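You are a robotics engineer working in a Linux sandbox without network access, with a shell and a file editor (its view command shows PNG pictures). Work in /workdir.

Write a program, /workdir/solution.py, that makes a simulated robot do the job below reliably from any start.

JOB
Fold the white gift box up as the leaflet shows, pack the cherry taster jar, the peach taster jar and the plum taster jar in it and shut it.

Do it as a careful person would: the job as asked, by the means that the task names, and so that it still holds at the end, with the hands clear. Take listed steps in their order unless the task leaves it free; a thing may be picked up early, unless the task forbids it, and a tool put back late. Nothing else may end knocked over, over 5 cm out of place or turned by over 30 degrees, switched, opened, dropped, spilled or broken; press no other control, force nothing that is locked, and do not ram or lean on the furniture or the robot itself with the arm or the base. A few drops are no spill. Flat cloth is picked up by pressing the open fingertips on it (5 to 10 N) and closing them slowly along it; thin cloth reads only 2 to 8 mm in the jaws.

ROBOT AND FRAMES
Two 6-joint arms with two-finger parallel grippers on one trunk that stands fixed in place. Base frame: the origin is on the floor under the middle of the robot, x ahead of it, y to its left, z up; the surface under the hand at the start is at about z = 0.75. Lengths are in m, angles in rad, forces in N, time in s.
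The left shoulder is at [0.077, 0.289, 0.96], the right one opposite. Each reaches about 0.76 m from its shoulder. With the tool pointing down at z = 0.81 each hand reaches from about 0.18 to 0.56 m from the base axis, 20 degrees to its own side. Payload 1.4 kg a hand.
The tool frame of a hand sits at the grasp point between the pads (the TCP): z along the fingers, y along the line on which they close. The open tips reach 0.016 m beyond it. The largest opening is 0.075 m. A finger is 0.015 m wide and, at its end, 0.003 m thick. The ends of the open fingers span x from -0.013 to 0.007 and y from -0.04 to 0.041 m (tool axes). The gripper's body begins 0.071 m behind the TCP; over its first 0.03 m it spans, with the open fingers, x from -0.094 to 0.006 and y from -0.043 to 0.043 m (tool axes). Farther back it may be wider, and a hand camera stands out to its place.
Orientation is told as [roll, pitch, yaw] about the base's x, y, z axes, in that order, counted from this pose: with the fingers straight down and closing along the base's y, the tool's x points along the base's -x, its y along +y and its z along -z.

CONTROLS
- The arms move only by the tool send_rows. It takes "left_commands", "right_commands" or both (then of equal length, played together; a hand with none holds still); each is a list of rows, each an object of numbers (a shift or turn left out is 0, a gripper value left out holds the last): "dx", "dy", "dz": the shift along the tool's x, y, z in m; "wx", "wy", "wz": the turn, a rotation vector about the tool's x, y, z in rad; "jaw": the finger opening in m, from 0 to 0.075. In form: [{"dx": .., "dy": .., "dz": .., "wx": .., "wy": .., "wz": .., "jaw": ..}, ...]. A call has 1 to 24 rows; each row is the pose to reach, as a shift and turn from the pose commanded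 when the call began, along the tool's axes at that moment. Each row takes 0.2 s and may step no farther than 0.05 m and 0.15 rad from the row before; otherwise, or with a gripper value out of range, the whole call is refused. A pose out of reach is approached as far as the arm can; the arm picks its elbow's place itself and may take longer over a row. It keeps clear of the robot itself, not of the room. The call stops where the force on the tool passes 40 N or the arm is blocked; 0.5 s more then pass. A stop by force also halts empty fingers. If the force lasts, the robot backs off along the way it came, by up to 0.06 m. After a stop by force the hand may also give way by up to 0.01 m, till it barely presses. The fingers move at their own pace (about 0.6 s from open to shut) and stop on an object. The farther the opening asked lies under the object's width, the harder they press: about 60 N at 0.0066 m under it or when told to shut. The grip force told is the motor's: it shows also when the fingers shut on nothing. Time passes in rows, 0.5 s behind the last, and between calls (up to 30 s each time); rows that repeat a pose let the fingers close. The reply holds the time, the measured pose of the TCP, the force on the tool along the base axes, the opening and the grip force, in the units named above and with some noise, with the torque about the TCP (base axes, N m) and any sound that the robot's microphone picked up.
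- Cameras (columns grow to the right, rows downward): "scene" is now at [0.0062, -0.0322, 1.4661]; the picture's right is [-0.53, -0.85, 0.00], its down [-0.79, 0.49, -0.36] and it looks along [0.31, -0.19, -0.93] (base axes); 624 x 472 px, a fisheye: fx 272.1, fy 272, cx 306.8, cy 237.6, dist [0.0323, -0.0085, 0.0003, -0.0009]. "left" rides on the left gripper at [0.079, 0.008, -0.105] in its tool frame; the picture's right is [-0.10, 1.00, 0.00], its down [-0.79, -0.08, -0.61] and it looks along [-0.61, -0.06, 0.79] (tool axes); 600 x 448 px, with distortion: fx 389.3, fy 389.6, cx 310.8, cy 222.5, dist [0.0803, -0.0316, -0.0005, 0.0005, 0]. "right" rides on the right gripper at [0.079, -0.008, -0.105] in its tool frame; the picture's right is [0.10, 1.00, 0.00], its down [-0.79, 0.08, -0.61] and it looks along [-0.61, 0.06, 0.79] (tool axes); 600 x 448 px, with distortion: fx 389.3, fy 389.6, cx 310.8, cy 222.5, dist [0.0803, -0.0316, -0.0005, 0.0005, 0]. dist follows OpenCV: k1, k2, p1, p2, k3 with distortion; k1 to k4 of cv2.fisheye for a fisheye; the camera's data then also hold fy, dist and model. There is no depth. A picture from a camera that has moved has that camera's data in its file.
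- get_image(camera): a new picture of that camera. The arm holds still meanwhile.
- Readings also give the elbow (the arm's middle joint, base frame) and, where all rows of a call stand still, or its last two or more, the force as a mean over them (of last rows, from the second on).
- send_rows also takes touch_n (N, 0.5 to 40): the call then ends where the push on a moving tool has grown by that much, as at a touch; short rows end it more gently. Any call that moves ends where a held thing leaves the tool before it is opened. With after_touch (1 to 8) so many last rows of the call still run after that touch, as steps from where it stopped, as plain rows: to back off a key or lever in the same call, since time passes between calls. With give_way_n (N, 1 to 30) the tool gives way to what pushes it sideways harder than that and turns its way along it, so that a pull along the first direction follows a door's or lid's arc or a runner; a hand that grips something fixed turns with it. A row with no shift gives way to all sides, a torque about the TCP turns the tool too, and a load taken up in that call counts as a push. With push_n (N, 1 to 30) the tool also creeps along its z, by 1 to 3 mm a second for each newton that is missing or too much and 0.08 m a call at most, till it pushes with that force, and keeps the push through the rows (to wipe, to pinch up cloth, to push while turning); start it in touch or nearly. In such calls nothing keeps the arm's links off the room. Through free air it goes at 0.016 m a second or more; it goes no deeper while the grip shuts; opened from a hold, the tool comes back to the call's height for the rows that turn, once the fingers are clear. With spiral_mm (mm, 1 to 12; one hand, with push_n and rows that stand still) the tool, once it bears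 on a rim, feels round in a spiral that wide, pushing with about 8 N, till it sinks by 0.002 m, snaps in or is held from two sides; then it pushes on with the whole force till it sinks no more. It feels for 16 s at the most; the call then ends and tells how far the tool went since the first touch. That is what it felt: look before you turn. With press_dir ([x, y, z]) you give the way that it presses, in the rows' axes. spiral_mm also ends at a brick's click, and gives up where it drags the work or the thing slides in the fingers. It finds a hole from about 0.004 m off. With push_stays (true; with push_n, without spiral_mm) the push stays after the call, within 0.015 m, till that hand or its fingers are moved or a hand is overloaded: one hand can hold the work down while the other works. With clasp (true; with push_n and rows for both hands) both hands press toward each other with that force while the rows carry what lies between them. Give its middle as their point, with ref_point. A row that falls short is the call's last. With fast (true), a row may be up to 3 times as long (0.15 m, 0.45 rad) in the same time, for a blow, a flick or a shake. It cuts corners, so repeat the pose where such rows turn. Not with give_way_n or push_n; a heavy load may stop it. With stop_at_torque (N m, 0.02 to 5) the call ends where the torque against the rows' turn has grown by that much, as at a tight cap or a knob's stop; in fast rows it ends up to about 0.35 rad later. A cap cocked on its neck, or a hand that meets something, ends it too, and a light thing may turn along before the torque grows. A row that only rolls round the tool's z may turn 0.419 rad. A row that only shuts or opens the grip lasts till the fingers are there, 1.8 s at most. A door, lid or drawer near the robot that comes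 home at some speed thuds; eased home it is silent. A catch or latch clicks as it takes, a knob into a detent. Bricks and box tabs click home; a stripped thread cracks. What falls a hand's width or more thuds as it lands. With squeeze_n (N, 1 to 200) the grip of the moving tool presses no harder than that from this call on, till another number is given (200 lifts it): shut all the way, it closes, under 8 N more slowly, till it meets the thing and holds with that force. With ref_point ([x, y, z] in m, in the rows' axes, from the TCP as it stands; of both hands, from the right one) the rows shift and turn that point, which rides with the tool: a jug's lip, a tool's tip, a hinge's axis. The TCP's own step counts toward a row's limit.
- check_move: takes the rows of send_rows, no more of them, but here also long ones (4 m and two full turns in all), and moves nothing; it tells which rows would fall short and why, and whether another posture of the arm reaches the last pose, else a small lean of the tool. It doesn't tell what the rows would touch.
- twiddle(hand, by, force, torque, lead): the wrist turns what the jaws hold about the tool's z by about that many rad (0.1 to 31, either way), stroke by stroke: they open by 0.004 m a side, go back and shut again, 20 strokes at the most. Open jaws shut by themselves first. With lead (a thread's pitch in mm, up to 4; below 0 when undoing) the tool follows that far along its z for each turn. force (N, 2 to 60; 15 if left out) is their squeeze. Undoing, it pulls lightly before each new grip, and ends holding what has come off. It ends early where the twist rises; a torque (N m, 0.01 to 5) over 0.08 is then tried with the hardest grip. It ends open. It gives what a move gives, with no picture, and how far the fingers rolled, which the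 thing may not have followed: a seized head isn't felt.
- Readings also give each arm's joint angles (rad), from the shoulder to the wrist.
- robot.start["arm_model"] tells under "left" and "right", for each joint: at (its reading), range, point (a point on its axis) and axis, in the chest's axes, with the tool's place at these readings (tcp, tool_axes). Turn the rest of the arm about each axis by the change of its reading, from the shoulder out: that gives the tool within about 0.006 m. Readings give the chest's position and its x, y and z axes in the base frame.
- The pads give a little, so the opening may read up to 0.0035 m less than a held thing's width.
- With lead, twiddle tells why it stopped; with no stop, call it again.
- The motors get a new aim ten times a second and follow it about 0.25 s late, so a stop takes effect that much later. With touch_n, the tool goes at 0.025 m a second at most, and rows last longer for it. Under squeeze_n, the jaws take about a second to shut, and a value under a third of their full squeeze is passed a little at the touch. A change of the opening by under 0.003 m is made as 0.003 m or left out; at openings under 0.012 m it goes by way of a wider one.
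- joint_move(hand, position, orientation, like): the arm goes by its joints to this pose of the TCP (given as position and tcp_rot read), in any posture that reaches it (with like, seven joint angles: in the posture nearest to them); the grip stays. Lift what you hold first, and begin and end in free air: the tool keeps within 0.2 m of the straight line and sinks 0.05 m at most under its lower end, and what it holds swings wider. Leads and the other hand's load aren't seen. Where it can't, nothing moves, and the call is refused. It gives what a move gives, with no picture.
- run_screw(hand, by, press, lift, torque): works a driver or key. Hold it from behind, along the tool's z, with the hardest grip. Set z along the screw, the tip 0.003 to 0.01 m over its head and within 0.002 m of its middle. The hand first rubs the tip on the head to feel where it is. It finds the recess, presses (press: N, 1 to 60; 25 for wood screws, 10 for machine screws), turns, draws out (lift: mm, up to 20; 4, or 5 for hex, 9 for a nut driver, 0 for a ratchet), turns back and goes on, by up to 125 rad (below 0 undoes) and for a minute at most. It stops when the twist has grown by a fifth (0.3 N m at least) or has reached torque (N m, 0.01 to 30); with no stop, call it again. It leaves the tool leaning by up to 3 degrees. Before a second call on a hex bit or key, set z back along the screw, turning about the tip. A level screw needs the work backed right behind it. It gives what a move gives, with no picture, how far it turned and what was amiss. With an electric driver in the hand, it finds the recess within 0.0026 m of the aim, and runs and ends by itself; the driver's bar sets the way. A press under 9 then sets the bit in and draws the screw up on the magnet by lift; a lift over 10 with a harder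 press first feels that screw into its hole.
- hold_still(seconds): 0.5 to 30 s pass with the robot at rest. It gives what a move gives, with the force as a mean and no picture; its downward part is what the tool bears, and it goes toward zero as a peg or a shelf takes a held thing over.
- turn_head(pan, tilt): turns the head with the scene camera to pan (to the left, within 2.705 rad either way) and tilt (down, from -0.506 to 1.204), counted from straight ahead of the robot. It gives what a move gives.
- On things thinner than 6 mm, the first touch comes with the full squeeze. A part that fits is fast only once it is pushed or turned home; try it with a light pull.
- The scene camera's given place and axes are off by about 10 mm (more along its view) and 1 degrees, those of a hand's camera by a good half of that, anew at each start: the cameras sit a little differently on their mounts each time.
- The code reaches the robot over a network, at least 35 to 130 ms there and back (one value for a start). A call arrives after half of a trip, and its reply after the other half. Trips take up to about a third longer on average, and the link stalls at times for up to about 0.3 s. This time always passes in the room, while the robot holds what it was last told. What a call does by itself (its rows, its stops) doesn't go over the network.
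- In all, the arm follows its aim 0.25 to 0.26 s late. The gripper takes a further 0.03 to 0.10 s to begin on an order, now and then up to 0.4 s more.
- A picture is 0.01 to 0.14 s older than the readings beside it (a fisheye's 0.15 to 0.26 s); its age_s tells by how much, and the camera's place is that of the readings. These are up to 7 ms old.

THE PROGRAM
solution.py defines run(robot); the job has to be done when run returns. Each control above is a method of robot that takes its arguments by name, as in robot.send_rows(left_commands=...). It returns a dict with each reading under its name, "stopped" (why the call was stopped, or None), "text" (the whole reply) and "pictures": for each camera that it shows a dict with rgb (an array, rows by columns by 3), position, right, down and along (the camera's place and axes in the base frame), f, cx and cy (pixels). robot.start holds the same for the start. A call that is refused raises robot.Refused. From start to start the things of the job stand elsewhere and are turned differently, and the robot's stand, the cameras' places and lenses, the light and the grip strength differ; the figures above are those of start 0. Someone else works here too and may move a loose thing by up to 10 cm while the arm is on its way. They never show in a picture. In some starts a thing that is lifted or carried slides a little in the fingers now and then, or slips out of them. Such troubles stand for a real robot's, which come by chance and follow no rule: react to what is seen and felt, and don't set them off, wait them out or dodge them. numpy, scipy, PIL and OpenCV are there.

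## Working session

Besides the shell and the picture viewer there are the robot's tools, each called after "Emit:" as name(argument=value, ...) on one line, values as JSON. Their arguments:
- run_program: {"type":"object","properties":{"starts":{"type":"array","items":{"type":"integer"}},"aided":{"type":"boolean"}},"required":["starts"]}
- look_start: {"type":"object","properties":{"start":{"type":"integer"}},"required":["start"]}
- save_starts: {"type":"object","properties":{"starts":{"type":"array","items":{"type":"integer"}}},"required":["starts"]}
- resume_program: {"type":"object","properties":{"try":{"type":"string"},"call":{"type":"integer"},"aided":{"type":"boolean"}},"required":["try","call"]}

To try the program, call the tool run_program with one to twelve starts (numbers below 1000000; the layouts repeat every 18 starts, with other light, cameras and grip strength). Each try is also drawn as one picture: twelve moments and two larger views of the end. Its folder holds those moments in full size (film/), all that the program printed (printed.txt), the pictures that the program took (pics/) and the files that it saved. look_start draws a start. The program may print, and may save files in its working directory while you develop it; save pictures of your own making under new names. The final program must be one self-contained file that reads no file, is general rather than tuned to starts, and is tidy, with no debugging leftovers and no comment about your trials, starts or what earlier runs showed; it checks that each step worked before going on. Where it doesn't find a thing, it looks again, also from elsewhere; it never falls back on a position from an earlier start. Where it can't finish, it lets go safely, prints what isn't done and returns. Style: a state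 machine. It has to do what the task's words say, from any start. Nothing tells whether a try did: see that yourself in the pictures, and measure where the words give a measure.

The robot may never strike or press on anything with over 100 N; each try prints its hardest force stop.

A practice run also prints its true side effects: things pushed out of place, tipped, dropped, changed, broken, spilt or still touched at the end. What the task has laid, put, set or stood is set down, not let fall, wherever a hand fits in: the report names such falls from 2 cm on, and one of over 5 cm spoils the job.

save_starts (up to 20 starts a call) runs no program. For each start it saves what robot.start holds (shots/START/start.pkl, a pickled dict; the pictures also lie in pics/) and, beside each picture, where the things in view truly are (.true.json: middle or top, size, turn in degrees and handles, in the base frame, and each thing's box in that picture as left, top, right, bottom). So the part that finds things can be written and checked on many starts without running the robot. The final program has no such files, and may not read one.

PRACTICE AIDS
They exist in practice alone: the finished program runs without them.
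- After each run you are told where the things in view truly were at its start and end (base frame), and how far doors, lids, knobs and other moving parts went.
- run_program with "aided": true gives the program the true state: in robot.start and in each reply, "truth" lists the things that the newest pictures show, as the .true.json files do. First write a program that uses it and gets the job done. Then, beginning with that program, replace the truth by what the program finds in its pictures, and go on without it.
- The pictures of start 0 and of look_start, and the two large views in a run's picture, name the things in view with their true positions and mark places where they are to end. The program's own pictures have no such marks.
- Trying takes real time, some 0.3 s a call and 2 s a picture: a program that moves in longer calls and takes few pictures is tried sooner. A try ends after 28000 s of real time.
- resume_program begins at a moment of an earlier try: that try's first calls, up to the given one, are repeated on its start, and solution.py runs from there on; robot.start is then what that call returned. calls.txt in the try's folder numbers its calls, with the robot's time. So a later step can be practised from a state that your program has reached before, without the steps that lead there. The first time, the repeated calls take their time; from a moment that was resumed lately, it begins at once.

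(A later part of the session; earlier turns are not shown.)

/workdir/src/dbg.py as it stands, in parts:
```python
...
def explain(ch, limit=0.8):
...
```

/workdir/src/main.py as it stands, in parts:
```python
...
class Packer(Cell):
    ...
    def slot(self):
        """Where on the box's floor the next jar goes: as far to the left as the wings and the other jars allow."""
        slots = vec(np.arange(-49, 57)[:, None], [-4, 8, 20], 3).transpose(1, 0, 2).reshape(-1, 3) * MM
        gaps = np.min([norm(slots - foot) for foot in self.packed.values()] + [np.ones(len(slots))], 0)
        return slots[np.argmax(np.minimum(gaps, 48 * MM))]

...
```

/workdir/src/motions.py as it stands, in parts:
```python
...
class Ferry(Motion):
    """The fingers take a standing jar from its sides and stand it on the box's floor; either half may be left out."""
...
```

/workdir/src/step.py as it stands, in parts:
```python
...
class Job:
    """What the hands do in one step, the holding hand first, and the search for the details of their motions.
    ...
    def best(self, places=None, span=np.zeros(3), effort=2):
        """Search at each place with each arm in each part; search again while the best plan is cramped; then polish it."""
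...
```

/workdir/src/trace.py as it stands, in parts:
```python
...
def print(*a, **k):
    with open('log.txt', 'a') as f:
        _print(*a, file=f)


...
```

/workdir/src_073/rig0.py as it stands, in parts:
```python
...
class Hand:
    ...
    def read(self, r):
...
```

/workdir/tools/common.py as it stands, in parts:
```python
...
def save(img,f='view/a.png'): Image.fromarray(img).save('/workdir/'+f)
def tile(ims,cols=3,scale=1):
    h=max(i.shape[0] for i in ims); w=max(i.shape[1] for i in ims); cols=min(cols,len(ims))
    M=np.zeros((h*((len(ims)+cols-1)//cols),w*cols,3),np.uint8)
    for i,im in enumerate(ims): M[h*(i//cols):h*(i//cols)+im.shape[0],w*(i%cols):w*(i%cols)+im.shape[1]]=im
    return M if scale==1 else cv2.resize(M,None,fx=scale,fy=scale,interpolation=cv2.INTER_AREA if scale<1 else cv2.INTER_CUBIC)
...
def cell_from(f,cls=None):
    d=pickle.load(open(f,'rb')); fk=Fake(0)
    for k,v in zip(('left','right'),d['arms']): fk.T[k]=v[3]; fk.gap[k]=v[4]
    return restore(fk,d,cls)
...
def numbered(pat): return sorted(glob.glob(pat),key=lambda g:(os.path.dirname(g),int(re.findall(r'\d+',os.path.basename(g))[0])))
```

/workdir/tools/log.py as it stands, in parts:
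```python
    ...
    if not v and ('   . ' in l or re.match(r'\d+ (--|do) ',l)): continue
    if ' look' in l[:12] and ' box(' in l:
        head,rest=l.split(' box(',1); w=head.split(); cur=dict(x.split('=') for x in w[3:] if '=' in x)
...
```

```bash
cd /workdir; python3 - <<'E'
s=open('tools/log.py').read()
s=s.replace("    if ' look' in l[:12] and","    if not v and ' look1 ' in l[:12] and float(l.split()[2][2:])>0.45: continue\n    if ' look' in l[:12] and")
open('tools/log.py','w').write(s)
E
python3 tools/log.py 074 3; echo; python3 tools/log.py 074 4
```

```text
119 cal  box(.396 .143 .750 y-56 t0) |  (393 142 y-56 t0)
119 P lift floor off table: l 8 .72 cpu 14 -> (.39 .16 -143)
168 L.91  (.387 .157 y-84) E3,-0 
168 P lift floor off table: r 2 1.41 cpu 7 -> (.39 .05 26)
202 L.95  (.371 .107 y-41) E3,1 
202 P lift floor off table: l 9 .69 cpu 11 -> (.36 .14 -131)
241 L.94  (.389 .118 y-66) E3,0 
241 P lift floor off table: r 1 1.33 cpu 13 -> (.40 .05 24)
278 L.94  (.392 .082 y-25) E3,0 
278 P lift floor off table: r 1 1.37 cpu 13 -> (.40 .05 24)
318 L.94  (.395 .043 y-5) E4,1 
318 P lift floor off table: l 2 1.42 cpu 1
347 L.93 B=7 (.395 .043 y-5) E3,1 
347 P raise front wall: l 10 .67 cpu 3
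385 L.85 F=39 (.394 .044 y-5) E3,1 
385 P raise back wall: r 1 1.39 cpu 11 -> (.40 .03 24)
424 L.96  (.399 .040 y24) E2,1 
424 P raise back wall: r 1 1.34 cpu 3
459 L.93 B=56 (.427 .008 y25) E3,1 
459 P crease front wall: l 22 1.35 cpu 2
505 L.91 F=98 B=48 rfe=-42 lfe=-42 (.426 .008 y25) E2,1 
505 P crease back wall: l 6 .60 cpu 4 -> (.42 .15 -9)
537 L.93 F=86 (.417 .149 y-9) E1,1 
537 P crease back wall: l 3 .60 cpu 1
586 L.83 B=85 rbe=-9 lbe=-9 (.425 .153 y-7) E3,1 
586 P fold right front ear in: l 28 .75 cpu 12 -> (.42 .17 -86)
629 L.89  (.424 .166 y-86) E2,1 
629 P fold right front ear in: l 29 .74 cpu 5
668 L.88 F=80 rfe=94 (.428 .166 y-84) E3,0 
668 P fold right back ear in: l 13 .59 cpu 4
704 L.92 B=65 rbe=82 (.427 .167 y-84) E2,1 
704 P fold left front ear in: r 15 .77 cpu 10 -> (.37 .12 -104)
740 L.94 F=86 (.373 .122 y-105) E2,1 
740 P fold left front ear in: r 13 .77 cpu 4
776 L.88 lfe=92 (.374 .121 y-105) E3,-0 
776 P fold left back ear in: r 13 .67 cpu 4
809 L.87 lbe=88 (.373 .121 y-105) E2,-0 
809 P raise right side wall: l 0 1.59 cpu 0
839 L.89 rO=23 (.374 .122 y-104) E2,1 
839 P raise left side wall: l 0 1.60 cpu 0
868 L.82 lO=23 (.373 .121 y-103) E2,1 
868 P roll right side wall over: l 8 .83 cpu 15 -> (.37 .11 -72)
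911 L.91  (.369 .107 y-73) E4,2 
911 P roll right side wall over: l 8 .84 cpu 6
952 TEXT n396 heard: click
980 L.90 B=89 rbe=90 rO=90 rT=86 rI=94 (.369 .102 y-73) E3,1 
980 P roll left side wall over: r 18 .52 cpu 13 -> (.40 .00 -77)
1019 L.89  (.400 .006 y-77) E3,2 
1019 P roll left side wall over: r 17 .60 cpu 5
1056 TEXT n442 heard: click
1087 L.81 lO=90 lT=86 lI=94 (.399 .007 y-77) E2,2 
1087 P cherry: r 5 .72 cpu 4 -> (.40 .03 -127)
1118 L.78  (.396 .028 y-127) E3,-2 
1118 P cherry: r 7 .62 cpu 1
1128 jar cherry 1.56 [ .546 -.19   .754] true [[.543, -.19, .773]]
1136 P cherry: r 6 .62 cpu 0
1150 jar cherry 1.26 [.422 .071 .753] true [[.419, .07, .772]]
1150 P peach: r 6 .72 cpu 1
1159 jar peach 1.21 [ .467 -.185  .754] true [[.463, -.185, .773]]
1168 P peach: r 5 .72 cpu 0
1181 jar peach 1.08 [.393 .032 .753] true [[.388, .032, .772]]
1181 P plum: r 6 .72 cpu 2
1191 jar plum 1.14 [ .388 -.178  .754] true [[.383, -.18, .773]]
1200 P plum: r 5 .72 cpu 0
1216 jar plum .90 [ .363 -.007  .753] true [[.358, -.007, .772]]
1216 P fold right wing: l 2 1.09 cpu 5 -> (.40 .01 -87)
1242 L.70 rfe=75 (.400 .012 y-89) E2,1 rfe-14
1242 P fold right wing: l 2 1.11 cpu 1
1291 L.72 rfe=90 rW=68 (.401 .014 y-88) E2,3 
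1300 L.84  (.402 .012 y-88) E3,1 
1300 P fold left wing: r 5 1.10 cpu 1
1344 L.83 lW=69 (.404 .011 y-89) E3,1 
1344 P fold tuck: r 2 1.22 cpu 2 -> (.42 .02 -79)
1369 L.68  (.418 .018 y-81) E4,2 
1369 P fold tuck: r 1 1.06 cpu 0
1410 L.80 L=5 TK=40 (.417 .018 y-81) E1,-0 
1410 P crease tuck: r 1 1.52 cpu 0
1447 L.78 TK=71 (.417 .018 y-81) E3,1 
1447 P crease right wing: l 13 1.13 cpu 8 -> (.37 .01 -75)
1484 L.81 rfe=94 (.380 .015 y-75) E3,2 
1484 P crease right wing: l 12 1.08 cpu 1
1530 L.75 rW=95 (.381 .014 y-76) E4,0 lT-8 lI+8
1530 P crease left wing: r 7 1.17 cpu 1
1579 L.80 rfe=90 lW=96 (.381 .015 y-75) E4,2 lT-7 lI+8
1579 P shut lid: l 0 1.58 cpu 1
1625 L.88 L=107 TK=79 rW=104 lW=89 (.381 .016 y-75) E4,3 L+15 TK-9 rW+8 lT-7 lI+8
The box is folded, packed and shut.
1633 END [] lfe=89 lO=90 lT=94 lI=85 lW=96 rfe=89 rO=90 rT=83 rI=96 rW=96 (377 13 y-75 t0) cpu 409

124 cal  box(.404 .201 .750 y-83 t0) |  (408 200 y-83 t0)
124 P lift floor off table: r 3 1.23 cpu 23 -> (.40 .07 32)
177 L.94  (.383 .171 y-48) E-4,-1 
177 P lift floor off table: r 2 1.29 cpu 11 -> (.40 .04 24)
218 L.91  (.385 .076 y-14) E-3,0 
218 P lift floor off table: r 1 1.42 cpu 9 -> (.40 .04 23)
254 L.88  (.394 .049 y9) E-4,1 
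254 P lift floor off table: r 1 1.40 cpu 12 -> (.40 .04 25)
291 L.85  (.397 .034 y21) E-3,-1 
291 P lift floor off table: l 0 1.60 cpu 6
324 L.91  (.396 .036 y21) E-4,1 
324 P lift floor off table: l 0 1.57 cpu 1
351 L.89 B=9 (.395 .035 y21) E-5,0 
351 P raise front wall: l 0 1.60 cpu 1
379 L.85 F=41 (.396 .037 y21) E-3,1 
379 P raise back wall: r 1 1.08 cpu 2
405 L.31 B=88 (.401 .052 y19) E-18,68 B+26
425 L.84 B=48 (.427 -.011 y34) E-4,1 
425 P crease front wall: l 3 1.58 cpu 2
472 L.93 B=42 (.420 .002 y35) E-2,-1 
472 P crease front wall: l 0 1.56 cpu 2
519 L.89 F=96 rfe=-43 lfe=-43 (.427 -.009 y35) E-4,1 rfe+33
519 P crease back wall: l 1 1.38 cpu 3 -> (.45 .10 -13)
548 L.83 F=87 (.448 .098 y-13) E-4,2 
548 P crease back wall: l 1 1.18 cpu 0
595 L.74 B=86 rbe=-9 lbe=-9 (.454 .100 y-12) E-4,1 rbe-9
595 P fold right front ear in: l 33 .50 cpu 12 -> (.40 .18 -80)
636 L.89  (.403 .176 y-80) E-3,1 
636 P fold right front ear in: l 20 1.11 cpu 3
671 L.84 F=81 rfe=89 (.403 .176 y-80) E-3,1 
671 P fold right back ear in: l 11 .79 cpu 4
703 L.87 B=66 rbe=82 (.403 .176 y-80) E-3,1 
703 P fold left front ear in: r 17 .75 cpu 10 -> (.40 .12 -96)
738 L.90 F=86 (.397 .120 y-96) E-4,2 
738 P fold left front ear in: r 15 .75 cpu 4
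776 L.82 F=81 lfe=94 (.397 .119 y-96) E-3,1 
782 L.92  (.396 .119 y-96) E-4,1 
788 L.90  (.398 .119 y-96) E-2,1 
788 P fold left back ear in: r 13 .70 cpu 4
819 L.82 lbe=86 (.398 .118 y-96) E-2,0 
819 P raise right side wall: r 2 1.02 cpu 0
850 L.76 rO=6 (.414 .129 y-97) E-3,-1 
850 P raise right side wall: l 3 .71 cpu 2
879 L.93 rO=23 (.415 .129 y-97) E-3,1 
879 P raise left side wall: l 0 1.60 cpu 0
908 L.85 lO=22 (.414 .128 y-97) E-3,1 
908 P roll right side wall over: l 8 .86 cpu 15 -> (.37 .10 -73)
948 L.83  (.366 .100 y-73) E-4,2 
948 P roll right side wall over: l 7 .85 cpu 5
982 TEXT n430 heard: click
1017 L.85 B=90 rbe=76 rO=90 rT=86 rI=94 (.368 .095 y-73) E-3,1 rbe-13
1017 P roll left side wall over: r 15 .68 cpu 12 -> (.40 .00 -84)
1054 L.79 rfe=95 rbe=89 (.391 .004 y-84) E-3,2 
1054 P roll left side wall over: r 15 .59 cpu 6
1094 TEXT n480 stopped in row 6 (left hand): held thing left tool; commanded pose is now measured one F [.4, -.8, 2.3] [-1.5, -1.4, .0]
1132 L.84 rfe=89 lfe=82 lbe=99 lO=89 lT=86 lI=94 (.390 .002 y-85) E-4,0 lfe-7 lbe+9 lT+8 lI-7
1132 P roll left side wall over: r 14 .61 cpu 3
1165 TEXT n511 heard: click
1197 L.77 lfe=90 lbe=89 (.388 .003 y-85) E-3,-0 
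1197 P cherry: r 7 .65 cpu 5 -> (.40 .03 -127)
1227 L.85  (.399 .028 y-128) E-3,-1 
1227 P cherry: r 6 .67 cpu 1
1235 jar cherry 1.49 [ .432 -.205  .754] true [[.436, -.205, .773]]
1235 P cherry: r 6 .67 cpu 1
1239 jar cherry 1.23 [ .432 -.205  .754] true [[.436, -.205, .773]]
1247 P cherry: r 5 .67 cpu 0
1261 jar cherry 1.39 [.426 .071 .753] true [[.428, .07, .772]]
1261 P peach: r 5 .76 cpu 1
1270 jar peach .78 [ .401 -.279  .754] true [[.404, -.279, .773]]
1270 P peach: r 5 .76 cpu 1
1273 jar peach .72 [ .401 -.28   .754] true [[.404, -.279, .773]]
1282 P peach: r 4 .76 cpu 0
1296 jar peach .91 [.387 .021 .753] true [[.389, .019, .772]]
plan: no way to pack plum jar
1319 L.75  (.399 .029 y-127) E-3,-0 
plan: no way to pack plum jar
1343 L.73  (.399 .029 y-127) E-3,-0 
plan: no way to pack plum jar
1367 L.78  (.399 .028 y-127) E-3,-1 
plan: no way to pack plum jar
1391 L.83  (.399 .029 y-127) E-3,-0 
plan: no way to pack plum jar
1415 L.74 lbe=117 (.397 .029 y-127) E-5,-0 lbe+27
plan: no way to pack plum jar
1438 L.71 lbe=89 lW=9 (.398 .029 y-127) E-4,-0 lW+8
plan: no way to pack plum jar
Not done: pack plum jar; fold right wing; fold left wing; fold tuck; crease tuck; crease right wing; crease left wing; shut lid
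1459 END ['pack plum jar', 'fold right wing', 'fold left wing', 'fold tuck', 'crease tuck', 'crease right wing', 'crease left wing', 'shut lid'] F=90 lfe=90 lO=90 lT=82 l
```

View /workdir/runs/074_start3/film.png

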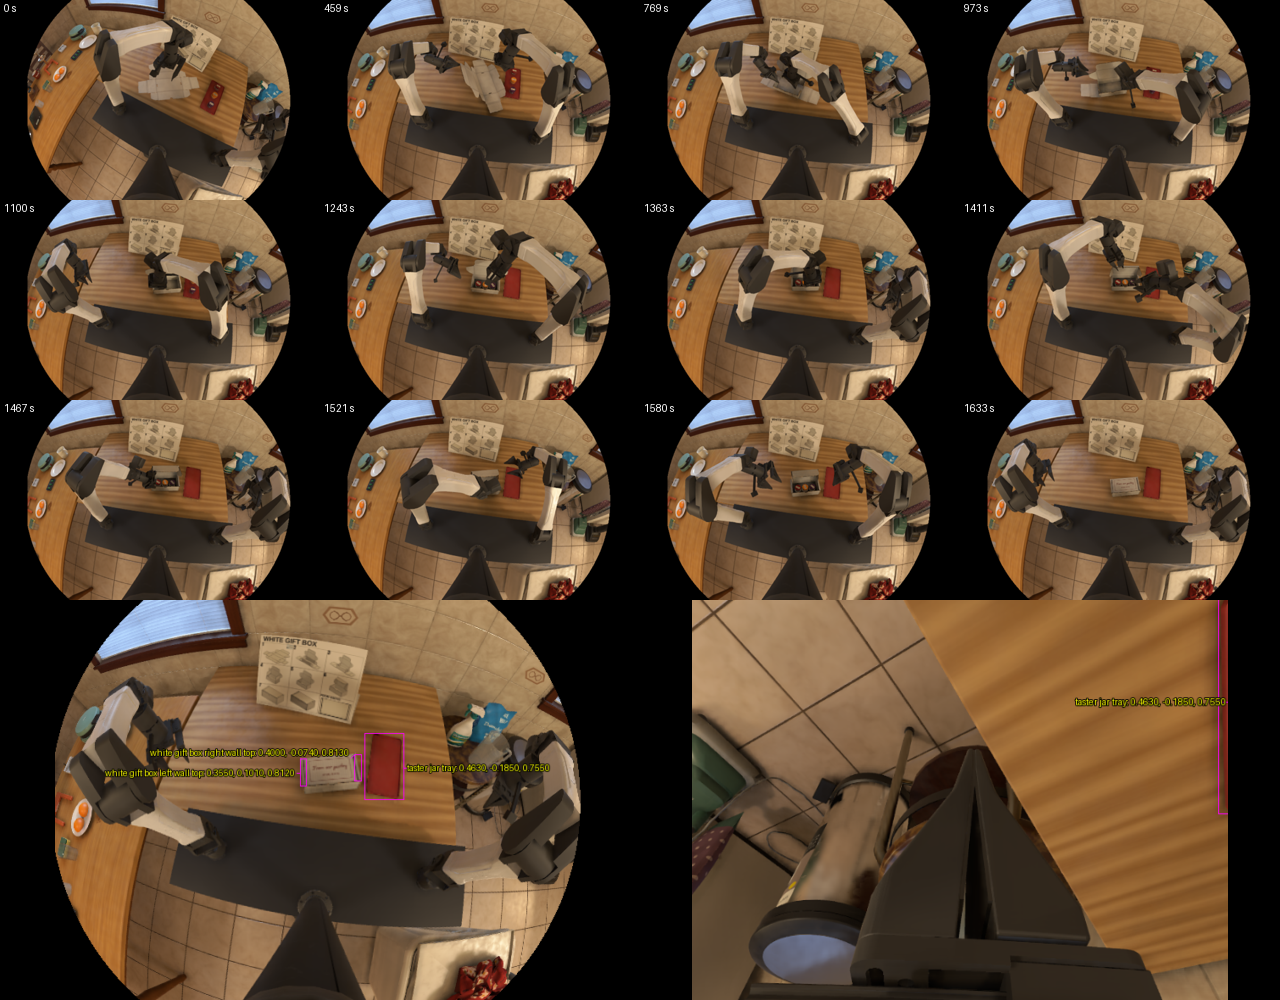

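```bash
cd /workdir && W=150 python3 tools/log.py 074 8 | awk 'NR<200' | grep -v "^[0-9]* jar" ; echo; W=200 python3 tools/log.py 074 12| grep -v "^[0-9]* jar"
```

```text
120 cal  box(.368 .221 .750 y-66 t0) |  (363 217 y-66 t0)
120 P lift floor off table: r 11 .69 cpu 13 -> (.40 .11 33)
169 L.87  (.370 .163 y-28) E4,3 
169 P lift floor off table: r 5 .80 cpu 11 -> (.39 .11 31)
214 L.90  (.364 .104 y2) E3,3 
214 P lift floor off table: r 11 .60 cpu 12 -> (.38 .10 35)
256 L.93  (.380 .104 y24) E4,3 
256 P lift floor off table: l 6 1.48 cpu 8
290 L.83 B=6 (.380 .106 y24) E4,5 
290 P raise front wall: l 13 .61 cpu 3
322 L.86 F=41 (.379 .104 y23) E3,3 
322 P raise back wall: r 11 .79 cpu 4
367 L.85 B=50 (.424 .043 y32) E3,4 
367 P crease front wall: l 0 1.49 cpu 8 -> (.40 .07 22)
404 L.83  (.394 .066 y22) E2,5 
404 P crease front wall: l 0 1.57 cpu 2
446 L.81 F=96 rfe=-42 lfe=-41 (.396 .065 y22) E4,4 
446 P crease back wall: l 0 1.54 cpu 2 -> (.45 .11 -13)
475 L.90 F=86 (.446 .108 y-13) E4,6 
475 P crease back wall: l 0 1.41 cpu 0
520 L.85 B=86 rbe=-9 lbe=-9 (.452 .111 y-12) E4,5 rbe-8
520 P fold right front ear in: l 34 .86 cpu 13 -> (.33 .20 -62)
565 L.90  (.334 .197 y-62) E5,4 
565 P fold right front ear in: l 19 .79 cpu 5
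602 L.86 F=81 rfe=93 (.334 .197 y-62) E5,4 
602 P fold right back ear in: l 19 .53 cpu 4
637 L.85 B=71 rbe=86 (.335 .196 y-63) E5,4 
637 P fold left front ear in: r 13 .80 cpu 10 -> (.37 .09 -105)
672 L.96 F=86 (.364 .091 y-105) E5,3 
672 P fold left front ear in: r 10 .94 cpu 4
705 L.90 lfe=92 (.363 .093 y-105) E4,5 
713 L.90  (.363 .091 y-105) E4,3 
718 L.91  (.362 .092 y-105) E3,4 
718 P fold left back ear in: l 10 .91 cpu 23 -> (.34 .21 123)
770 L.84  (.353 .215 y129) E4,5 
770 P fold left back ear in: l 4 1.39 cpu 3
799 L.74 B=80 lbe=62 (.350 .216 y128) E4,5 
799 P fold left back ear in: l 7 .67 cpu 3
828 L.87 B=71 lbe=92 (.350 .215 y128) E4,4 
828 P raise right side wall: l 0 1.69 cpu 0
859 TEXT n362 left hand out of reach, approached as far as arm can: row 12 (row 12: arm would meet robot's body; short by .017 m and .087 rad)
860 TEXT n364 left hand out of reach, approached as far as arm can: row 1 (row 1: arm would meet robot's body; short by .022 m and .105 rad)
862 TEXT n366 left hand out of reach, approached as far as arm can: row 1 (row 1: arm would meet robot's body; short by .022 m and .105 rad)
inspect: left arm is held up
875 L.87 B=85 rO=23 (.350 .214 y128) E3,3 
875 P raise left side wall: l 2 1.20 cpu 2 -> (.37 .13 -86)
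907 L.75  (.387 .181 y-169) E3,4 
907 P raise left side wall: l 1 1.09 cpu 2 -> (.37 .14 -89)
939 L.85  (.371 .137 y-90) E3,4 
939 P raise left side wall: l 0 1.72 cpu 0
968 L.87 lO=23 (.370 .140 y-89) E3,4 
968 P roll right side wall over: l 16 .66 cpu 6
1009 TEXT n435 heard: click
1040 L.87 B=91 rO=90 rT=86 rI=94 (.371 .138 y-89) E4,3 
1040 P roll left side wall over: r 36 .36 cpu 32 -> (.36 .09 179)
1093 L.80  (.360 .087 y180) E5,3 
1093 P roll left side wall over: r 35 .30 cpu 31
1160 TEXT n482 heard: click
inspect: no free way for right arm
1200 L.63 rT=61 lO=91 lT=86 lI=94 (.361 .089 y-179) E4,3 rT-20
1200 P cherry: r 6 .72 cpu 2
1212 P cherry: r 6 .72 cpu 2
1225 P cherry: r 5 .72 cpu 0
1239 P peach: r 5 .78 cpu 1
1273 L.74 rfe=107 (.360 .090 y-179) E3,4 rfe+17 rT-21
1273 P roll right side wall over: l 13 .74 cpu 11 -> (.38 .11 -73)
1314 L.82 rfe=89 rT=86 (.374 .115 y-74) E4,3 
1314 P peach: r 6 .77 cpu 4 -> (.39 .05 -130)
1346 L.86  (.389 .056 y-129) E4,3 
1346 P peach: r 4 .80 cpu 1
1362 P peach: r 2 .80 cpu 0
1376 P plum: r 4 .80 cpu 1
1385 P plum: r 4 .80 cpu 1
1398 P plum: r 2 .80 cpu 0
1414 P fold right wing: l 5 1.22 cpu 5 -> (.36 .08 -82)
1440 L.87 lbe=108 (.357 .076 y-82) E5,3 lbe+18
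1440 P fold right wing: l 2 1.03 cpu 1
1488 L.79 rW=68 lbe=90 (.357 .076 y-81) E4,2 
1488 P fold left wing: r 6 .76 cpu 2
1537 L.81 lW=68 (.359 .077 y-82) E5,4 
1537 P fold tuck: r 2 .70 cpu 4 -> (.39 .07 -122)
1562 L.84  (.384 .067 y-120) E2,4 
1562 P fold tuck: r 1 .90 cpu 1
1596 L.82 L=6 TK=38 (.407 .084 y-117) E4,3 
1596 P crease tuck: l 1 1.54 cpu 0
1631 L.84 TK=68 rfe=107 rbe=111 (.407 .085 y-117) E4,4 rfe+17 rbe+21
1631 P crease right wing: l 25 .51 cpu 3
fold: no free way for left arm
1653 L.79 rfe=89 rbe=89 (.406 .086 y-117) E3,5 
1653 P crease right wing: l 25 .54 cpu 2
fold: no free way for left arm
1676 L.79  (.406 .085 y-117) E3,4 
1676 P crease right wing: l 16 1.27 cpu 7 -> (.36 .08 -76)
1712 L.84  (.354 .081 y-76) E4,4 
1712 P crease right wing: l 12 1.25 cpu 1
1763 L.79 rW=96 (.353 .082 y-77) E4,4 lT-7 lI+7
1763 P crease left wing: r 6 .76 cpu 2
1812 L.85 lW=99 (.353 .081 y-77) E4,4 lT-7 lI+7
1812 P shut lid: l 0 1.56 cpu 1
1827 TEXT n784 stopped in row 4 (left hand): held thing left tool; commanded pose is now measured one F [-.4, -.1, .7] [.3, 1.4, -.6]
1862 L.93 L=123 TK=59 rW=87 lW=83 (.354 .082 y-77) E5,5 L+31 TK-29 rW-9 lW-14 lI+8
The box is folded, packed and shut.
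1871 END [] F=89 B=91 L=92 TK=88 lfe=89 lO=90 lT=93 lI=86 lW=98 (349 77 y-77 t0) cpu 505

129 cal  box(.474 .139 .750 y-50 t0) |  (473 141 y-50 t0)
129 P lift floor off table: r 2 1.29 cpu 14 -> (.40 .07 24)
165 TEXT n59 left hand out of reach, approached as far as arm can: row 14 (row 14: arm would meet other arm; short by .004 m and .017 rad)
170 TEXT n61 stopped in row 6 (right hand): force on tool passed its limit at 40 N (the readings are from after stop); commanded pose is now measured one F [-5.4, .9, 2.1] [.1, .4, .5]
reseat: a move was stopped: stopped in row 6 (right hand): force on tool passed its limit at 40 N (the readings are from after stop); commanded pose is now measured one
193 L.90  (.472 .139 y-48) E-1,-2 
193 P lift floor off table: r 2 1.25 cpu 11 -> (.39 .07 27)
232 L.92  (.385 .103 y-5) E1,-2 
232 P lift floor off table: r 2 1.25 cpu 10 -> (.39 .07 26)
267 L.86  (.373 .088 y3) E0,-2 
267 P lift floor off table: r 2 1.21 cpu 9 -> (.39 .07 29)
304 L.88  (.385 .070 y12) E-0,-3 
304 P lift floor off table: r 4 .74 cpu 10 -> (.41 .06 18)
337 L.95  (.413 .057 y17) E0,-1 
337 P lift floor off table: l 0 1.51 cpu 1
364 L.93 B=7 (.413 .057 y17) E-0,-1 
364 P raise front wall: l 3 .88 cpu 3
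394 L.92 F=41 B=12 (.412 .057 y16) E0,-2 
394 P raise back wall: r 5 .78 cpu 3
415 TEXT n173 stopped in row 24 (right hand): force on tool passed its limit at 40 N (the readings are from after stop); commanded pose is now measured one F [-2.7, .7, -.6] [2.2, .6, 3.1]
fold: a move was stopped: stopped in row 24 (right hand): force on tool passed its limit at 40 N (the readings are from after stop); commanded pose is now measured one
439 L.77 B=39 (.418 .050 y9) E-1,-2 
439 P crease front wall: l 0 1.59 cpu 1
483 L.83 F=96 rfe=-43 lfe=-43 (.419 .050 y9) E0,-2 
483 P crease back wall: l 0 1.42 cpu 3 -> (.45 .11 -15)
516 L.74 F=86 (.448 .110 y-15) E0,-0 
516 P crease back wall: l 0 1.30 cpu 0
563 L.68 B=-28 rW=8 lbe=-48 (.459 .120 y-13) E-1,-0 B-113 lbe-39
590 L.76 B=87 rbe=-8 rW=1 lbe=-8 (.460 .119 y-13) E-0,-1 rbe-8
600 L.73  (.461 .118 y-13) E1,-2 rbe-9
600 P fold right front ear in: l 31 .79 cpu 12 -> (.43 .18 -75)
641 L.75  (.430 .183 y-75) E-0,-2 
641 P fold right front ear in: l 25 .84 cpu 5
683 L.67 rfe=90 lW=27 (.430 .182 y-75) E0,-3 lW+26
683 P fold right back ear in: l 14 .58 cpu 9
729 L.71 B=66 rbe=80 lbe=-3 lW=21 (.430 .184 y-75) E0,-1 lW+21
729 P fold left front ear in: r 17 .76 cpu 13 -> (.36 .13 -108)
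779 L.75  (.358 .131 y-108) E0,-2 lW+19
779 P fold left front ear in: r 14 .77 cpu 4
813 TEXT n326 left hand out of reach, approached as far as arm can: row 9 (row 9: arm would meet robot's body; short by .005 m and .0 rad)
817 L.77 lfe=89 lW=8 (.359 .129 y-108) E1,-4 lW+7
825 L.76  (.359 .131 y-108) E1,-2 
830 L.81  (.359 .130 y-108) E1,-3 
830 P fold left back ear in: r 13 .55 cpu 4
865 L.83 lbe=86 (.358 .131 y-108) E0,-2 
865 P raise right side wall: l 0 1.60 cpu 0
895 L.79 rO=24 (.357 .131 y-107) E1,-2 
895 P raise left side wall: l 0 1.60 cpu 0
931 L.80 lO=23 (.356 .132 y-107) E1,-0 
931 P roll right side wall over: l 12 .68 cpu 15 -> (.36 .12 -72)
973 L.77  (.359 .120 y-73) E1,-1 
973 P roll right side wall over: l 9 .76 cpu 5
1008 TEXT n416 heard: click
1013 TEXT n419 stopped in row 2 (right hand): held thing left tool; commanded pose is now measured one F [.2, -.5, -.6] [-.2, -.7, .1]
1045 L.72 B=89 rbe=90 rO=89 rT=86 rI=94 lW=13 (.355 .118 y-72) E-0,-1 lW+12
1045 P roll left side wall over: r 28 .56 cpu 13 -> (.39 .03 -92)
1090 L.68  (.377 .027 y-91) E1,-1 lW+9
1090 P roll left side wall over: r 27 .53 cpu 12 -> (.40 .02 -84)
1128 L.66 lW=3 (.393 .021 y-86) E0,-2 
1128 P roll left side wall over: r 20 .59 cpu 5
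1172 TEXT n485 heard: click
1203 L.72 lfe=90 lO=89 lT=86 lI=94 (.395 .024 y-86) E0,-0 lW+7
1203 P cherry: l 5 .76 cpu 5 -> (.39 .04 -48)
1235 L.63 lW=2 (.391 .035 y-50) E2,-2 
1235 P cherry: l 5 .72 cpu 2
1259 P cherry: l 4 .72 cpu 0
1272 P peach: l 6 .69 cpu 1
1302 L.63 rbe=70 (.387 .034 y-48) E0,-2 rbe-19
1302 P peach: l 7 .62 cpu 1
1340 L.64 rbe=89 lT=67 (.387 .034 y-48) E0,-2 lT-15
1340 P peach: l 7 .63 cpu 1
1375 L.68 lT=86 (.387 .034 y-48) E-0,-2 
1375 P peach: l 7 .65 cpu 1
1410 L.66 rbe=73 lbe=108 (.386 .035 y-48) E-1,-1 rbe-16 lbe+18
1410 P peach: l 5 .72 cpu 1
1450 L.64 rbe=89 lbe=83 (.387 .033 y-48) E-0,-3 
1450 P peach: l 7 .64 cpu 1
1487 L.63 lbe=90 lI=79 (.387 .034 y-48) E-0,-2 lI-17
1487 P peach: l 6 .70 cpu 1
1511 P peach: l 4 .70 cpu 0
1523 P plum: r 5 .76 cpu 5 -> (.40 .04 -127)
1558 L.67 lI=93 (.400 .037 y-127) E1,-2 
1558 P plum: r 6 .75 cpu 1
1577 P plum: r 4 .75 cpu 0
1590 P fold right wing: l 2 1.19 cpu 6 -> (.40 .03 -86)
1616 L.72 TK=45 rfe=75 (.401 .026 y-88) E1,-2 TK+46 rfe-14
1616 P fold right wing: l 15 .34 cpu 8
1677 L.81 rfe=90 rW=70 (.411 .023 y-85) E2,-3 
1677 P fold left wing: r 4 1.07 cpu 2
1726 L.72 lW=69 (.413 .023 y-86) E2,-2 
1730 L.75  (.413 .023 y-86) E2,-2 
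1730 P fold tuck: r 7 .55 cpu 1
1770 L.79 L=9 TK=37 (.414 .027 y-86) E0,-1 
1770 P crease tuck: l 1 1.56 cpu 0
1806 L.70 TK=72 rfe=95 lW=89 (.414 .028 y-87) E2,-0 lW+21
1806 P crease right wing: l 6 1.29 cpu 1
1858 L.69 rfe=90 rW=94 (.418 .025 y-91) E2,-1 lW+22
1858 P shut lid: l 3 1.54 cpu 1
1919 L.72 TK=80 lW=73 (.370 .025 y-90) E0,-3 lW+7 lT-8 lI+9
1919 P crease left wing: r 5 .96 cpu 3
1978 L.77 lW=101 (.370 .026 y-90) E1,-1 lT-8 lI+9
1978 P shut lid: l 0 1.59 cpu 1
2027 L.80 L=35 TK=84 rW=79 (.356 .027 y-92) E-1,-1 rW-15 lT-8 lI+9
2027 P crease right wing: l 4 1.47 cpu 1
2055 TEXT n856 stopped in row 4 (right hand): held thing left tool; commanded pose is now measured one F [.9, .4, .2] [-.8, -.5, .4]
2079 L.74 L=20 rW=101 (.357 .027 y-92) E1,-2 lT-8 lI+8
2079 P shut lid: l 0 2.44 cpu 3
2128 L.73 L=50 TK=14 rW=88 lW=108 (.347 .031 y-95) E1,-1 L+15 TK-69 rW-12 lW+7 lT-7 lI+8
2128 P shut lid: r 0 2.44 cpu 3
2186 L.62 L=27 TK=85 rW=98 rI=89 lW=99 (.386 .023 y-95) E1,-3 lT-8 lI+8
2186 P shut lid: l 0 2.44 cpu 3 -> (.39 .05 -121)
reseat: box can't be moved
2219 L.77 rI=94 lT=51 (.386 .025 y-95) E1,-1 lT-43 lI+8
plan: no way to roll left side wall over
2258 L.77 lT=87 (.386 .024 y-95) E1,-2 lI+9
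2258 P shut lid: l 0 2.44 cpu 3 -> (.39 .05 -121)
reseat: box can't be moved
2288 L.78  (.385 .025 y-95) E0,-1 lT-8 lI+8
2288 P shut lid: l 0 2.44 cpu 3 -> (.39 .05 -121)
reseat: box can't be moved
2317 L.70 lfe=94 (.385 .024 y-95) E0,-2 lT-8 lI+8
2317 P shut lid: l 0 2.44 cpu 3 -> (.39 .05 -121)
reseat: box can't be moved
2351 L.77 lT=80 (.386 .025 y-95) E1,-1 lT-13 lI+9
2351 P shut lid: l 0 2.44 cpu 3 -> (.39 .05 -121)
reseat: box can't be moved
2382 L.77 lT=86 (.386 .025 y-95) E1,-1 lT-7 lI+8
2382 P shut lid: l 0 2.44 cpu 3 -> (.39 .05 -121)
reseat: box can't be moved
2413 L.67  (.385 .024 y-95) E0,-2 lT-8 lI+8
2413 P shut lid: l 0 2.44 cpu 3 -> (.39 .05 -121)
reseat: box can't be moved
Not done: shut lid
2441 END ['shut lid'] TK=84 lO=90 lT=94 lI=85 lW=100 rbe=89 rO=90 rT=86 rI=94 rW=100 (385 26 y-95 t0) cpu 789
```

```bash
cd /workdir && W=190 python3 tools/log.py 074 4 379 472 -v; W=190 python3 tools/log.py 074 8 322 350 -v;  W=190 python3 tools/log.py 074 12 394 420 -v; head -c 600 runs/074_start12/calls.txt; ls runs/074_start12 | grep -v pkl
```

```text
379 L.85 F=41 B=11 (.396 .037 y21) E-3,1 
379 -- PLAN n160
379 P raise back wall: r 1 1.08 cpu 2
379 -- FOLD n160 raise back wall
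387 do Press+Sweep r -67 -30 .05 .34 -.09 -3.45 258 -.31 -.88 -.08 -68 209 -.03 -.93 -.11 .40 .04 .37
388    . r -66,-28,29 F 0,1,-2 g0 | F=41 B=11 (399 36 y21 t12)
390    . r -75,-42,0 F 0,2,-18 g0 | F=40 B=12 (400 34 y21 t0)
401    . l -66,1,155 F 0,-3,-1 g0 | F=40 B=102 L=9 (400 34 y21 t0)
402    . l -66,1,155 F 0,-3,-1 g0 | F=40 B=103 L=9 (400 34 y21 t0)
404    . l -66,62,194 F 0,2,1 g0 | F=40 B=84 L=5 (400 34 y21 t0)
405    . r -70,-39,53 F 0,0,1 g0 | F=40 B=62 (419 -16 y41 t5)
405 -- INSPECT n171
405 L.31 B=88 (.401 .052 y19) E-18,68 B+26
415 L.96 F=37 B=49 (.424 -.008 y34) E-7,4 
425 L.84  (.427 -.011 y34) E-4,1 
425 -- PLAN n180
425 P crease front wall: l 3 1.58 cpu 2
425 -- FOLD n180 crease front wall
432 do Press+Sweep l -38 44 .04 -.11 3.12 -37 -104 .15 .70 .13 -39 -94 .05 .77 .15 .43 -.01 .59
434    . l -37,44,12 F 0,0,-2 g0 | F=40 B=49 (431 -12 y34 t0)
436    . l -44,49,-1 F 0,-3,-18 g0 | F=40 B=49 (431 -12 y34 t0)
443    . r -40,-26,0 F 0,3,-5 g0 | F=57 B=41 lO=3 (427 -5 y35 t23)
458    . r -40,-27,-2 F 0,6,-14 g0 | F=57 B=41 lO=3 (427 -5 y35 t23)
460    . r -45,-62,65 F 0,-1,2 g0 | F=42 B=41 lO=3 (428 -6 y35 t20)
462    . l -40,50,40 F 0,0,1 g0 | F=41 B=42 (422 3 y35 t42)
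462 -- INSPECT n191
462 L.83 F=33 (.417 .004 y35) E-5,1 F-7
472 L.93 F=41 (.420 .002 y35) E-2,-1 
472 -- PLAN n197
472 P crease front wall: l 0 1.56 cpu 2
472 -- FOLD n197 crease front wall
322 L.86 F=41 B=8 (.379 .104 y23) E3,3 
322 -- PLAN n128
322 P raise back wall: r 11 .79 cpu 4
322 -- FOLD n128 raise back wall
331 do Press+Sweep r -80 -30 -.06 .40 .16 3.72 258 -.41 -.82 2.49 -75 230 -.20 -.81 1.07 .38 .10 .41
332    . r -78,-29,24 F 0,1,-1 g1 | F=40 B=9 (376 101 y24 t9)
334    . r -82,-41,-1 F 1,2,-18 g0 | F=40 B=9 (376 100 y24 t0)
350    . l -75,-6,173 F 0,-2,-1 g0 | F=40 B=103 L=9 (376 100 y24 t0)
394 L.92 F=41 B=12 (.412 .057 y16) E0,-2 
394 -- PLAN n166
394 P raise back wall: r 5 .78 cpu 3
394 -- FOLD n166 raise back wall
403 do Press+Sweep r -73 -30 -.05 .38 .14 89 195 -.28 -.98 -.29 -34 249 -.52 -1.00 -.16 .41 .06 .28
404    . r -73,-27,25 F 0,0,0 g0 | F=42 B=9 (412 59 y16 t9)
406    . r -77,-39,1 F 0,1,-18 g0 | F=42 B=9 (412 58 y16 t0)
415 TEXT n173 stopped in row 24 (right hand): force on tool passed its limit at 40 N (the readings are from after stop); commanded pose is now measured one F [-2.7, .7, -.6] [2.2, .6, 3.1]
415    . l -9,14,178 F 0,0,0 g0 | F=42 B=79 L=4 lO=3 (414 54 y14 t22)
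416    . l -8,15,178 F 0,0,0 g0 | F=42 B=79 L=4 lO=3 (414 54 y14 t22)
419    . r -76,-36,9 F 0,0,0 g0 | F=42 B=60 L=3 (420 49 y9 t18)
fold: a move was stopped: stopped in row 24 (right hand): force on tool passed its limit at 40 N (the readings are from after stop); commanded pose is now measured one
1 1.3 s turn_head
2 3.7 s send_rows
3 5.8 s send_rows
4 5.9 s get_image
5 21.0 s send_rows
6 21.0 s get_image
7 24.8 s send_rows
8 24.9 s get_image
9 30.7 s send_rows
10 31.6 s send_rows
11 31.7 s get_image
12 35.9 s send_rows
13 36.0 s get_image
14 39.2 s send_rows
15 39.3 s get_image
16 44.7 s send_rows
17 48.1 s send_rows
18 48.1 s get_image
19 50.7 s send_rows
20 50.7 s get_image
21 56.6 s send_rows
22 59.1 s send_rows
23 59.2 s get_image
24 65.0 s send_rows
25 65.9 s send_rows
26 66.0 s get_image
27 69.4 s send_rows
28 74.1 s send_rows
29 74.1 s get_image
30 78.4 s send_rows
31 78.5 s getcalls.txt
film
film.png
log.txt
pics
printed.txt
solution.py
```

```bash
cd /workdir && W=170 python3 tools/log.py 074 12 1259 1345 -v | grep -v "^[0-9]* -- \(PLAN\|INSPECT\)"; W=170 python3 tools/log.py 074 12 1486 1512 -v | grep -v "^[0-9]* -- \(PLAN\|INSPECT\)"; grep -h -A3 "FOLD.*crease the front" runs/074*/log.txt | grep " do " | cut -c1-60
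```

```text
1259    . l 105,-200,54 F 1,1,0 g41 | F=90 B=90 lT=83 lI=96 rfe=90 rO=90 rT=85 rI=94 (389 37 y-49 t0)
1259 P cherry: l 4 .72 cpu 0
1259 -- PLACE_JAR n525 cherry
1264 do Ferry l .27 -3.77 -.03 .03 .89 .39 .04 -.87
1266    . l -50,-10,32 F 1,1,0 g41 | F=90 B=90 lO=90 lT=83 lI=96 rfe=90 rO=90 rT=85 rI=94 (389 37 y-49 t0)
1267    . l -52,-10,14 F 0,1,1 g41 | F=90 B=90 lO=90 lT=83 lI=96 rfe=90 rO=90 rT=85 rI=94 (389 37 y-49 t0)
1269    . l -56,-10,10 F 0,1,0 g41 | F=90 B=90 lO=90 lT=83 lI=96 rfe=90 rO=90 rT=85 rI=94 (389 37 y-49 t0)
1270    . l -53,-9,12 F 1,1,1 g52 | F=90 B=90 lO=90 lT=83 lI=96 rfe=89 rO=90 rT=85 rI=94 (387 36 y-48 t0)
1272    . l -51,-8,79 F 0,1,3 g52 | F=90 B=90 lO=90 lT=83 lI=96 rfe=89 rT=85 rI=94 (387 36 y-48 t0)
1272 jar cherry .55 [.343 .067 .753] true [[.34, .074, .772]]
1272 P peach: l 6 .69 cpu 1
1272 -- PICK_JAR n534 peach
1279 jar peach .40 [ .388 -.161  .754] true [[.385, -.156, .773]]
1279 -- SEEK_JAR n536 peach
1285 jar peach .48 [ .386 -.157  .754] true [[.385, -.156, .773]]
1290 jar peach 1.19 [ .386 -.154  .754] true [[.385, -.156, .773]]
1290 L.79 F=90 B=90 rfe=89 rbe=89 rO=91 rT=86 rI=94 lfe=90 lbe=90 lO=83 lT=86 lI=94 (.391 .033 y-48) E4,-3 
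1302 L.63 rbe=70 lO=91 (.387 .034 y-48) E0,-2 rbe-19
1302 P peach: l 7 .62 cpu 1
1302 -- PICK_JAR n546 peach
1318 jar peach .34 [ .387 -.163  .754] true [[.385, -.156, .773]]
1318 -- SEEK_JAR n549 peach
1325 jar peach .51 [ .386 -.157  .754] true [[.385, -.156, .773]]
1330 jar peach 1.23 [ .385 -.154  .754] true [[.385, -.156, .773]]
1330 L.86 rbe=89 (.387 .033 y-48) E0,-3 
1340 L.64 lT=67 (.387 .034 y-48) E0,-2 lT-15
1340 P peach: l 7 .63 cpu 1
1340 -- PICK_JAR n560 peach
1487 L.63 F=89 B=91 rfe=89 rbe=89 rO=90 rT=86 rI=94 lfe=90 lbe=90 lO=90 lT=86 lI=79 (.387 .034 y-48) E-0,-2 lI-17
1487 P peach: l 6 .70 cpu 1
1487 -- PICK_JAR n614 peach
1502 jar peach .49 [ .387 -.161  .754] true [[.385, -.156, .773]]
1502 do Ferry l .38 -.88 -.04 .03 .63 .39 .03 -.84
1506    . l 151,-131,23 F 0,0,0 g75 | F=90 B=90 lO=90 lT=83 lI=96 rO=90 rT=85 rI=94 (387 36 y-48 t0)
1509    . l 149,-129,18 F 0,0,0 g41 | F=90 B=90 lO=90 lT=83 lI=96 rO=90 rT=85 rI=94 (387 36 y-48 t0)
1511    . l 148,-130,62 F -1,0,2 g41 | F=90 B=90 lT=83 lI=96 rO=90 rT=85 rI=94 (387 36 y-48 t0)
1511 P peach: l 4 .70 cpu 0
1511 -- PLACE_JAR n623 peach
446 do Press+Sweep l -54 43 -0.02 -0.05 0.49 -54 -103 0.18 0
468 do Press+Sweep l -27 22 -0.19 -0.11 -0.08 -26 -103 0.32 
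432 do Press+Sweep l -38 44 0.04 -0.11 3.12 -37 -104 0.15 0.
480 do Press+Sweep l -39 31 -0.06 -0.09 0.12 -39 -103 0.28 0
409 do Press+Sweep l -73 21 0.03 -0.12 0.31 -72 -103 0.29 0.
```

```bash
cd /workdir && cat src/find.py | sed -n '/^LIDS/,$p' | head -90; export OMP_NUM_THREADS=1; cat > /tmp/a.py <<'E'
exec(open('/workdir/tools/common.py').read())
f=numbered('/workdir/runs/074_start4/cp*.pkl')[-1]; c=cell_from(f); c.wanted='plum'; print(c.packed,c.jars,c.slot())
ch=Job(c,Ferry(c.box,c.jars['plum'],c.slot())).best(); explain(ch)
E
python3 /tmp/a.py
```

```text
LIDS = {"cherry": (0.4, 1.15, 1.15), "peach": (0.0, 0.35, 1.1), "plum": (0.65, 1.0, 0.75)}


def find_jar(sight, name, around, span):
    """The foot of the standing jar with this lid, within a span of a place on the level it stands on, and how clearly it shows."""
    step = max(MM, span / 130)
    axis = np.arange(-span, span, step)
    grid = around + vec(axis[:, None], axis, JAR_HEIGHT)
    colour = np.log(sight.view.sample(grid, T=sight.T) + np.float32(8))
    reach = int(JAR_RADIUS / step)
    clear = cv2.erode(sight.view.sample(grid, 1 - sight.hidden, sight.T), np.ones((reach, reach)), borderValue=0) > 0.5
    patch = vec(*np.ogrid[-reach:reach + 1, -reach:reach + 1]) * step / MM
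    tint, best = unit(LIDS[name]).astype(np.float32), (0, around)
    mean = lambda mask: cv2.filter2D(colour, -1, mask / np.float32(mask.sum()))
    for yaw in np.arange(0, 180, 15) * DEG:
        along, across = np.moveaxis(patch @ turn(yaw * EZ)[:2, :2], -1, 0)
        label, lid = mean((abs(along) < 14.5) & (abs(across) < 6)), norm(patch) < 19
        darker = np.array([label - mean(lid & (s * across > 7) & (t * along > 0)) for s in (1, -1) for t in (1, -1)])
        depth = darker @ tint
        score = (depth - 2.5 * norm(darker - depth[..., None] * tint)).mean(0) - 1.5 * depth.std(0)
        i, j = np.unravel_index((score * clear).argmax(), score.shape)
        if score[i, j] * clear[i, j] > best[0]:
            best = score[i, j], grid[i, j] - JAR_HEIGHT * EZ
    return best
{'cherry': array([-0.05 , -0.004,  0.003]), 'peach': array([ 0.013, -0.005,  0.003])} {'plum': array([ 0.371, -0.331,  0.754])} [0.054 0.02  0.003]
  r cost 239.5 room -0.71 flaws 3.4 seat 0.0; 0.4 box(h0) 0.8 b43; 0.5 box(h0) 0.1 b43; 0.6 box(h0) -0.1 b43; 0.7 box(h0) -0.1 b43; 0.8 box(h0) -0.7 b43; 0.9 box(h0) 0.0 b43
  x 0.00 -1.97 0.15 0.14 -0.29 0.40 0.03 -2.22
```

```bash
cd /workdir && W=100 python3 tools/log.py 074 4 1247 1297 -v | grep -v "^[0-9]* -- \(PLAN\|INSPECT\)"; ls runs/074_start12/pics | grep png | awk -F_ '$1>528 && $1<552' | tr '\n' ' '; ls runs/074_start4/pics | grep png | tail -40 | tr '\n' ' '
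```

```text
1247    . r 169,168,64 F -1,0,1 g41 | F=90 B=90 lI=98 rO=90 rT=84 rI=96 (402 29 y-127 t0)
1247 P cherry: r 5 .67 cpu 0
1247 -- PLACE_JAR n554 cherry
1253 do Ferry r .37 3.19 .03 .02 -.84 .40 .03 -2.23
1254    . r -46,-5,31 F 0,0,1 g41 | F=90 B=90 lfe=90 lbe=90 lO=90 lT=82 lI=98 rO=90 rT=84 rI=96 (402
1256    . r -49,-5,20 F 0,0,0 g41 | F=90 B=90 lfe=90 lbe=90 lO=90 lT=82 lI=98 rO=90 rT=84 rI=96 (402
1257    . r -49,-6,19 F -1,0,-3 g41 | F=90 B=90 lfe=90 lbe=90 lO=90 lT=82 lI=98 rO=90 rT=84 rI=96 (4
1259    . r -48,-6,15 F 0,0,1 g52 | F=90 B=90 lfe=90 lbe=90 lO=90 lT=82 lI=98 rO=90 rT=84 rI=96 (402
1261    . r -47,-5,76 F 0,0,3 g52 | F=90 B=90 lfe=90 lbe=90 lO=90 lT=82 lI=98 rO=90 rT=84 rI=96 (402
1261 jar cherry 1.39 [.426 .071 .753] true [[.428, .07, .772]]
1261 P peach: r 5 .76 cpu 1
1261 -- PICK_JAR n563 peach
1270 jar peach .78 [ .401 -.279  .754] true [[.404, -.279, .773]]
1270 P peach: r 5 .76 cpu 1
1270 -- PICK_JAR n566 peach
1273 jar peach .72 [ .401 -.28   .754] true [[.404, -.279, .773]]
1273 do Ferry r .22 -1.90 .04 .02 -.13 .40 .03 -2.23
1277    . r 252,190,21 F -1,0,-1 g75 | F=90 B=90 lI=98 rO=90 rT=84 rI=96 (402 29 y-127 t0)
1281    . r 253,190,21 F -1,0,-1 g41 | F=90 B=90 lI=98 rO=90 rT=84 rI=96 (402 29 y-127 t0)
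1282    . r 254,189,65 F -1,0,1 g41 | F=90 B=90 lI=98 rO=90 rT=84 rI=96 (402 29 y-127 t0)
1282 P peach: r 4 .76 cpu 0
1282 -- PLACE_JAR n572 peach
1288 do Ferry r .22 .16 .04 .02 -.08 .40 .03 -2.23
1290    . r 2,-6,32 F 0,0,1 g40 | F=90 B=90 lfe=90 lbe=90 lO=90 lT=82 lI=98 rO=90 rT=84 rI=96 (402 2
1291    . r 3,-6,20 F -1,0,-1 g40 | F=90 B=90 lfe=90 lbe=90 lO=90 lT=82 lI=98 rO=90 rT=84 rI=96 (402
1293    . r 3,-6,20 F -1,0,-3 g40 | F=90 B=90 lfe=90 lbe=90 lO=90 lT=82 lI=98 rO=90 rT=84 rI=96 (402
1294    . r 0,-5,20 F -1,0,-1 g52 | F=90 B=90 lfe=90 lbe=90 lO=90 lT=82 lI=98 rO=90 rT=84 rI=96 (402
1296    . r 3,-6,78 F 0,0,3 g52 | F=90 B=90 lfe=90 lO=90 lT=82 lI=98 rO=90 rT=84 rI=96 (402 29 y-127
1296 jar peach .91 [.387 .021 .753] true [[.389, .019, .772]]
plan: no way to pack plum jar
1296 -- RECOVER n581
529_scene.png 532_left.png 533_scene.png 539_scene.png 542_right.png 543_left.png 544_scene.png 547_left.png 557_right.png 558_scene.png 564_scene.png 567_left.png 568_right.png 569_scene.png 572_right.png 574_right.png 579_right.png 580_scene.png 586_right.png 589_right.png 591_right.png 597_right.png 598_scene.png 604_right.png 606_scene.png 609_right.png 610_left.png 611_scene.png 614_scene.png 617_right.png 618_left.png 619_scene.png 622_scene.png 627_right.png 628_left.png 629_scene.png 632_scene.png 635_right.png 636_left.png 637_scene.png 640_scene.png 643_left.png 644_right.png 645_scene.png 648_scene.png 651_right.png 652_left.png 653_scene.png 
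```

```bash
cd /workdir && export OMP_NUM_THREADS=1; ls runs/074_start12/pics | grep png | awk -F_ '$1+0>525 && $1+0<560' | tr '\n' ' '; ls runs/074_start4/pics | grep png | awk -F_ '$1+0>545 && $1+0<585' | tr '\n' ' '; cat > /tmp/a.py <<'E'
exec(open('/workdir/tools/common.py').read())
fs=[f'/workdir/runs/074_start{s}/pics/{n}.png' for s,n in ((12,'532_left'),(12,'547_left'),(12,'543_left'),(4,'557_right'),(4,'567_left'),(4,'574_right'))]
fs=[f for f in fs if os.path.exists(f)]
save(tile([np.array(Image.open(f).convert('RGB')) for f in fs],3,0.8))
E
python3 /tmp/a.py
```

```text
527_right.png 528_left.png 529_scene.png 532_left.png 533_scene.png 539_scene.png 542_right.png 543_left.png 544_scene.png 547_left.png 553_left.png 554_scene.png 549_scene.png 552_right.png 553_left.png 554_scene.png 557_right.png 558_scene.png 564_scene.png 567_left.png 568_right.png 569_scene.png 572_right.png 574_right.png 579_right.png 580_scene.png 
```

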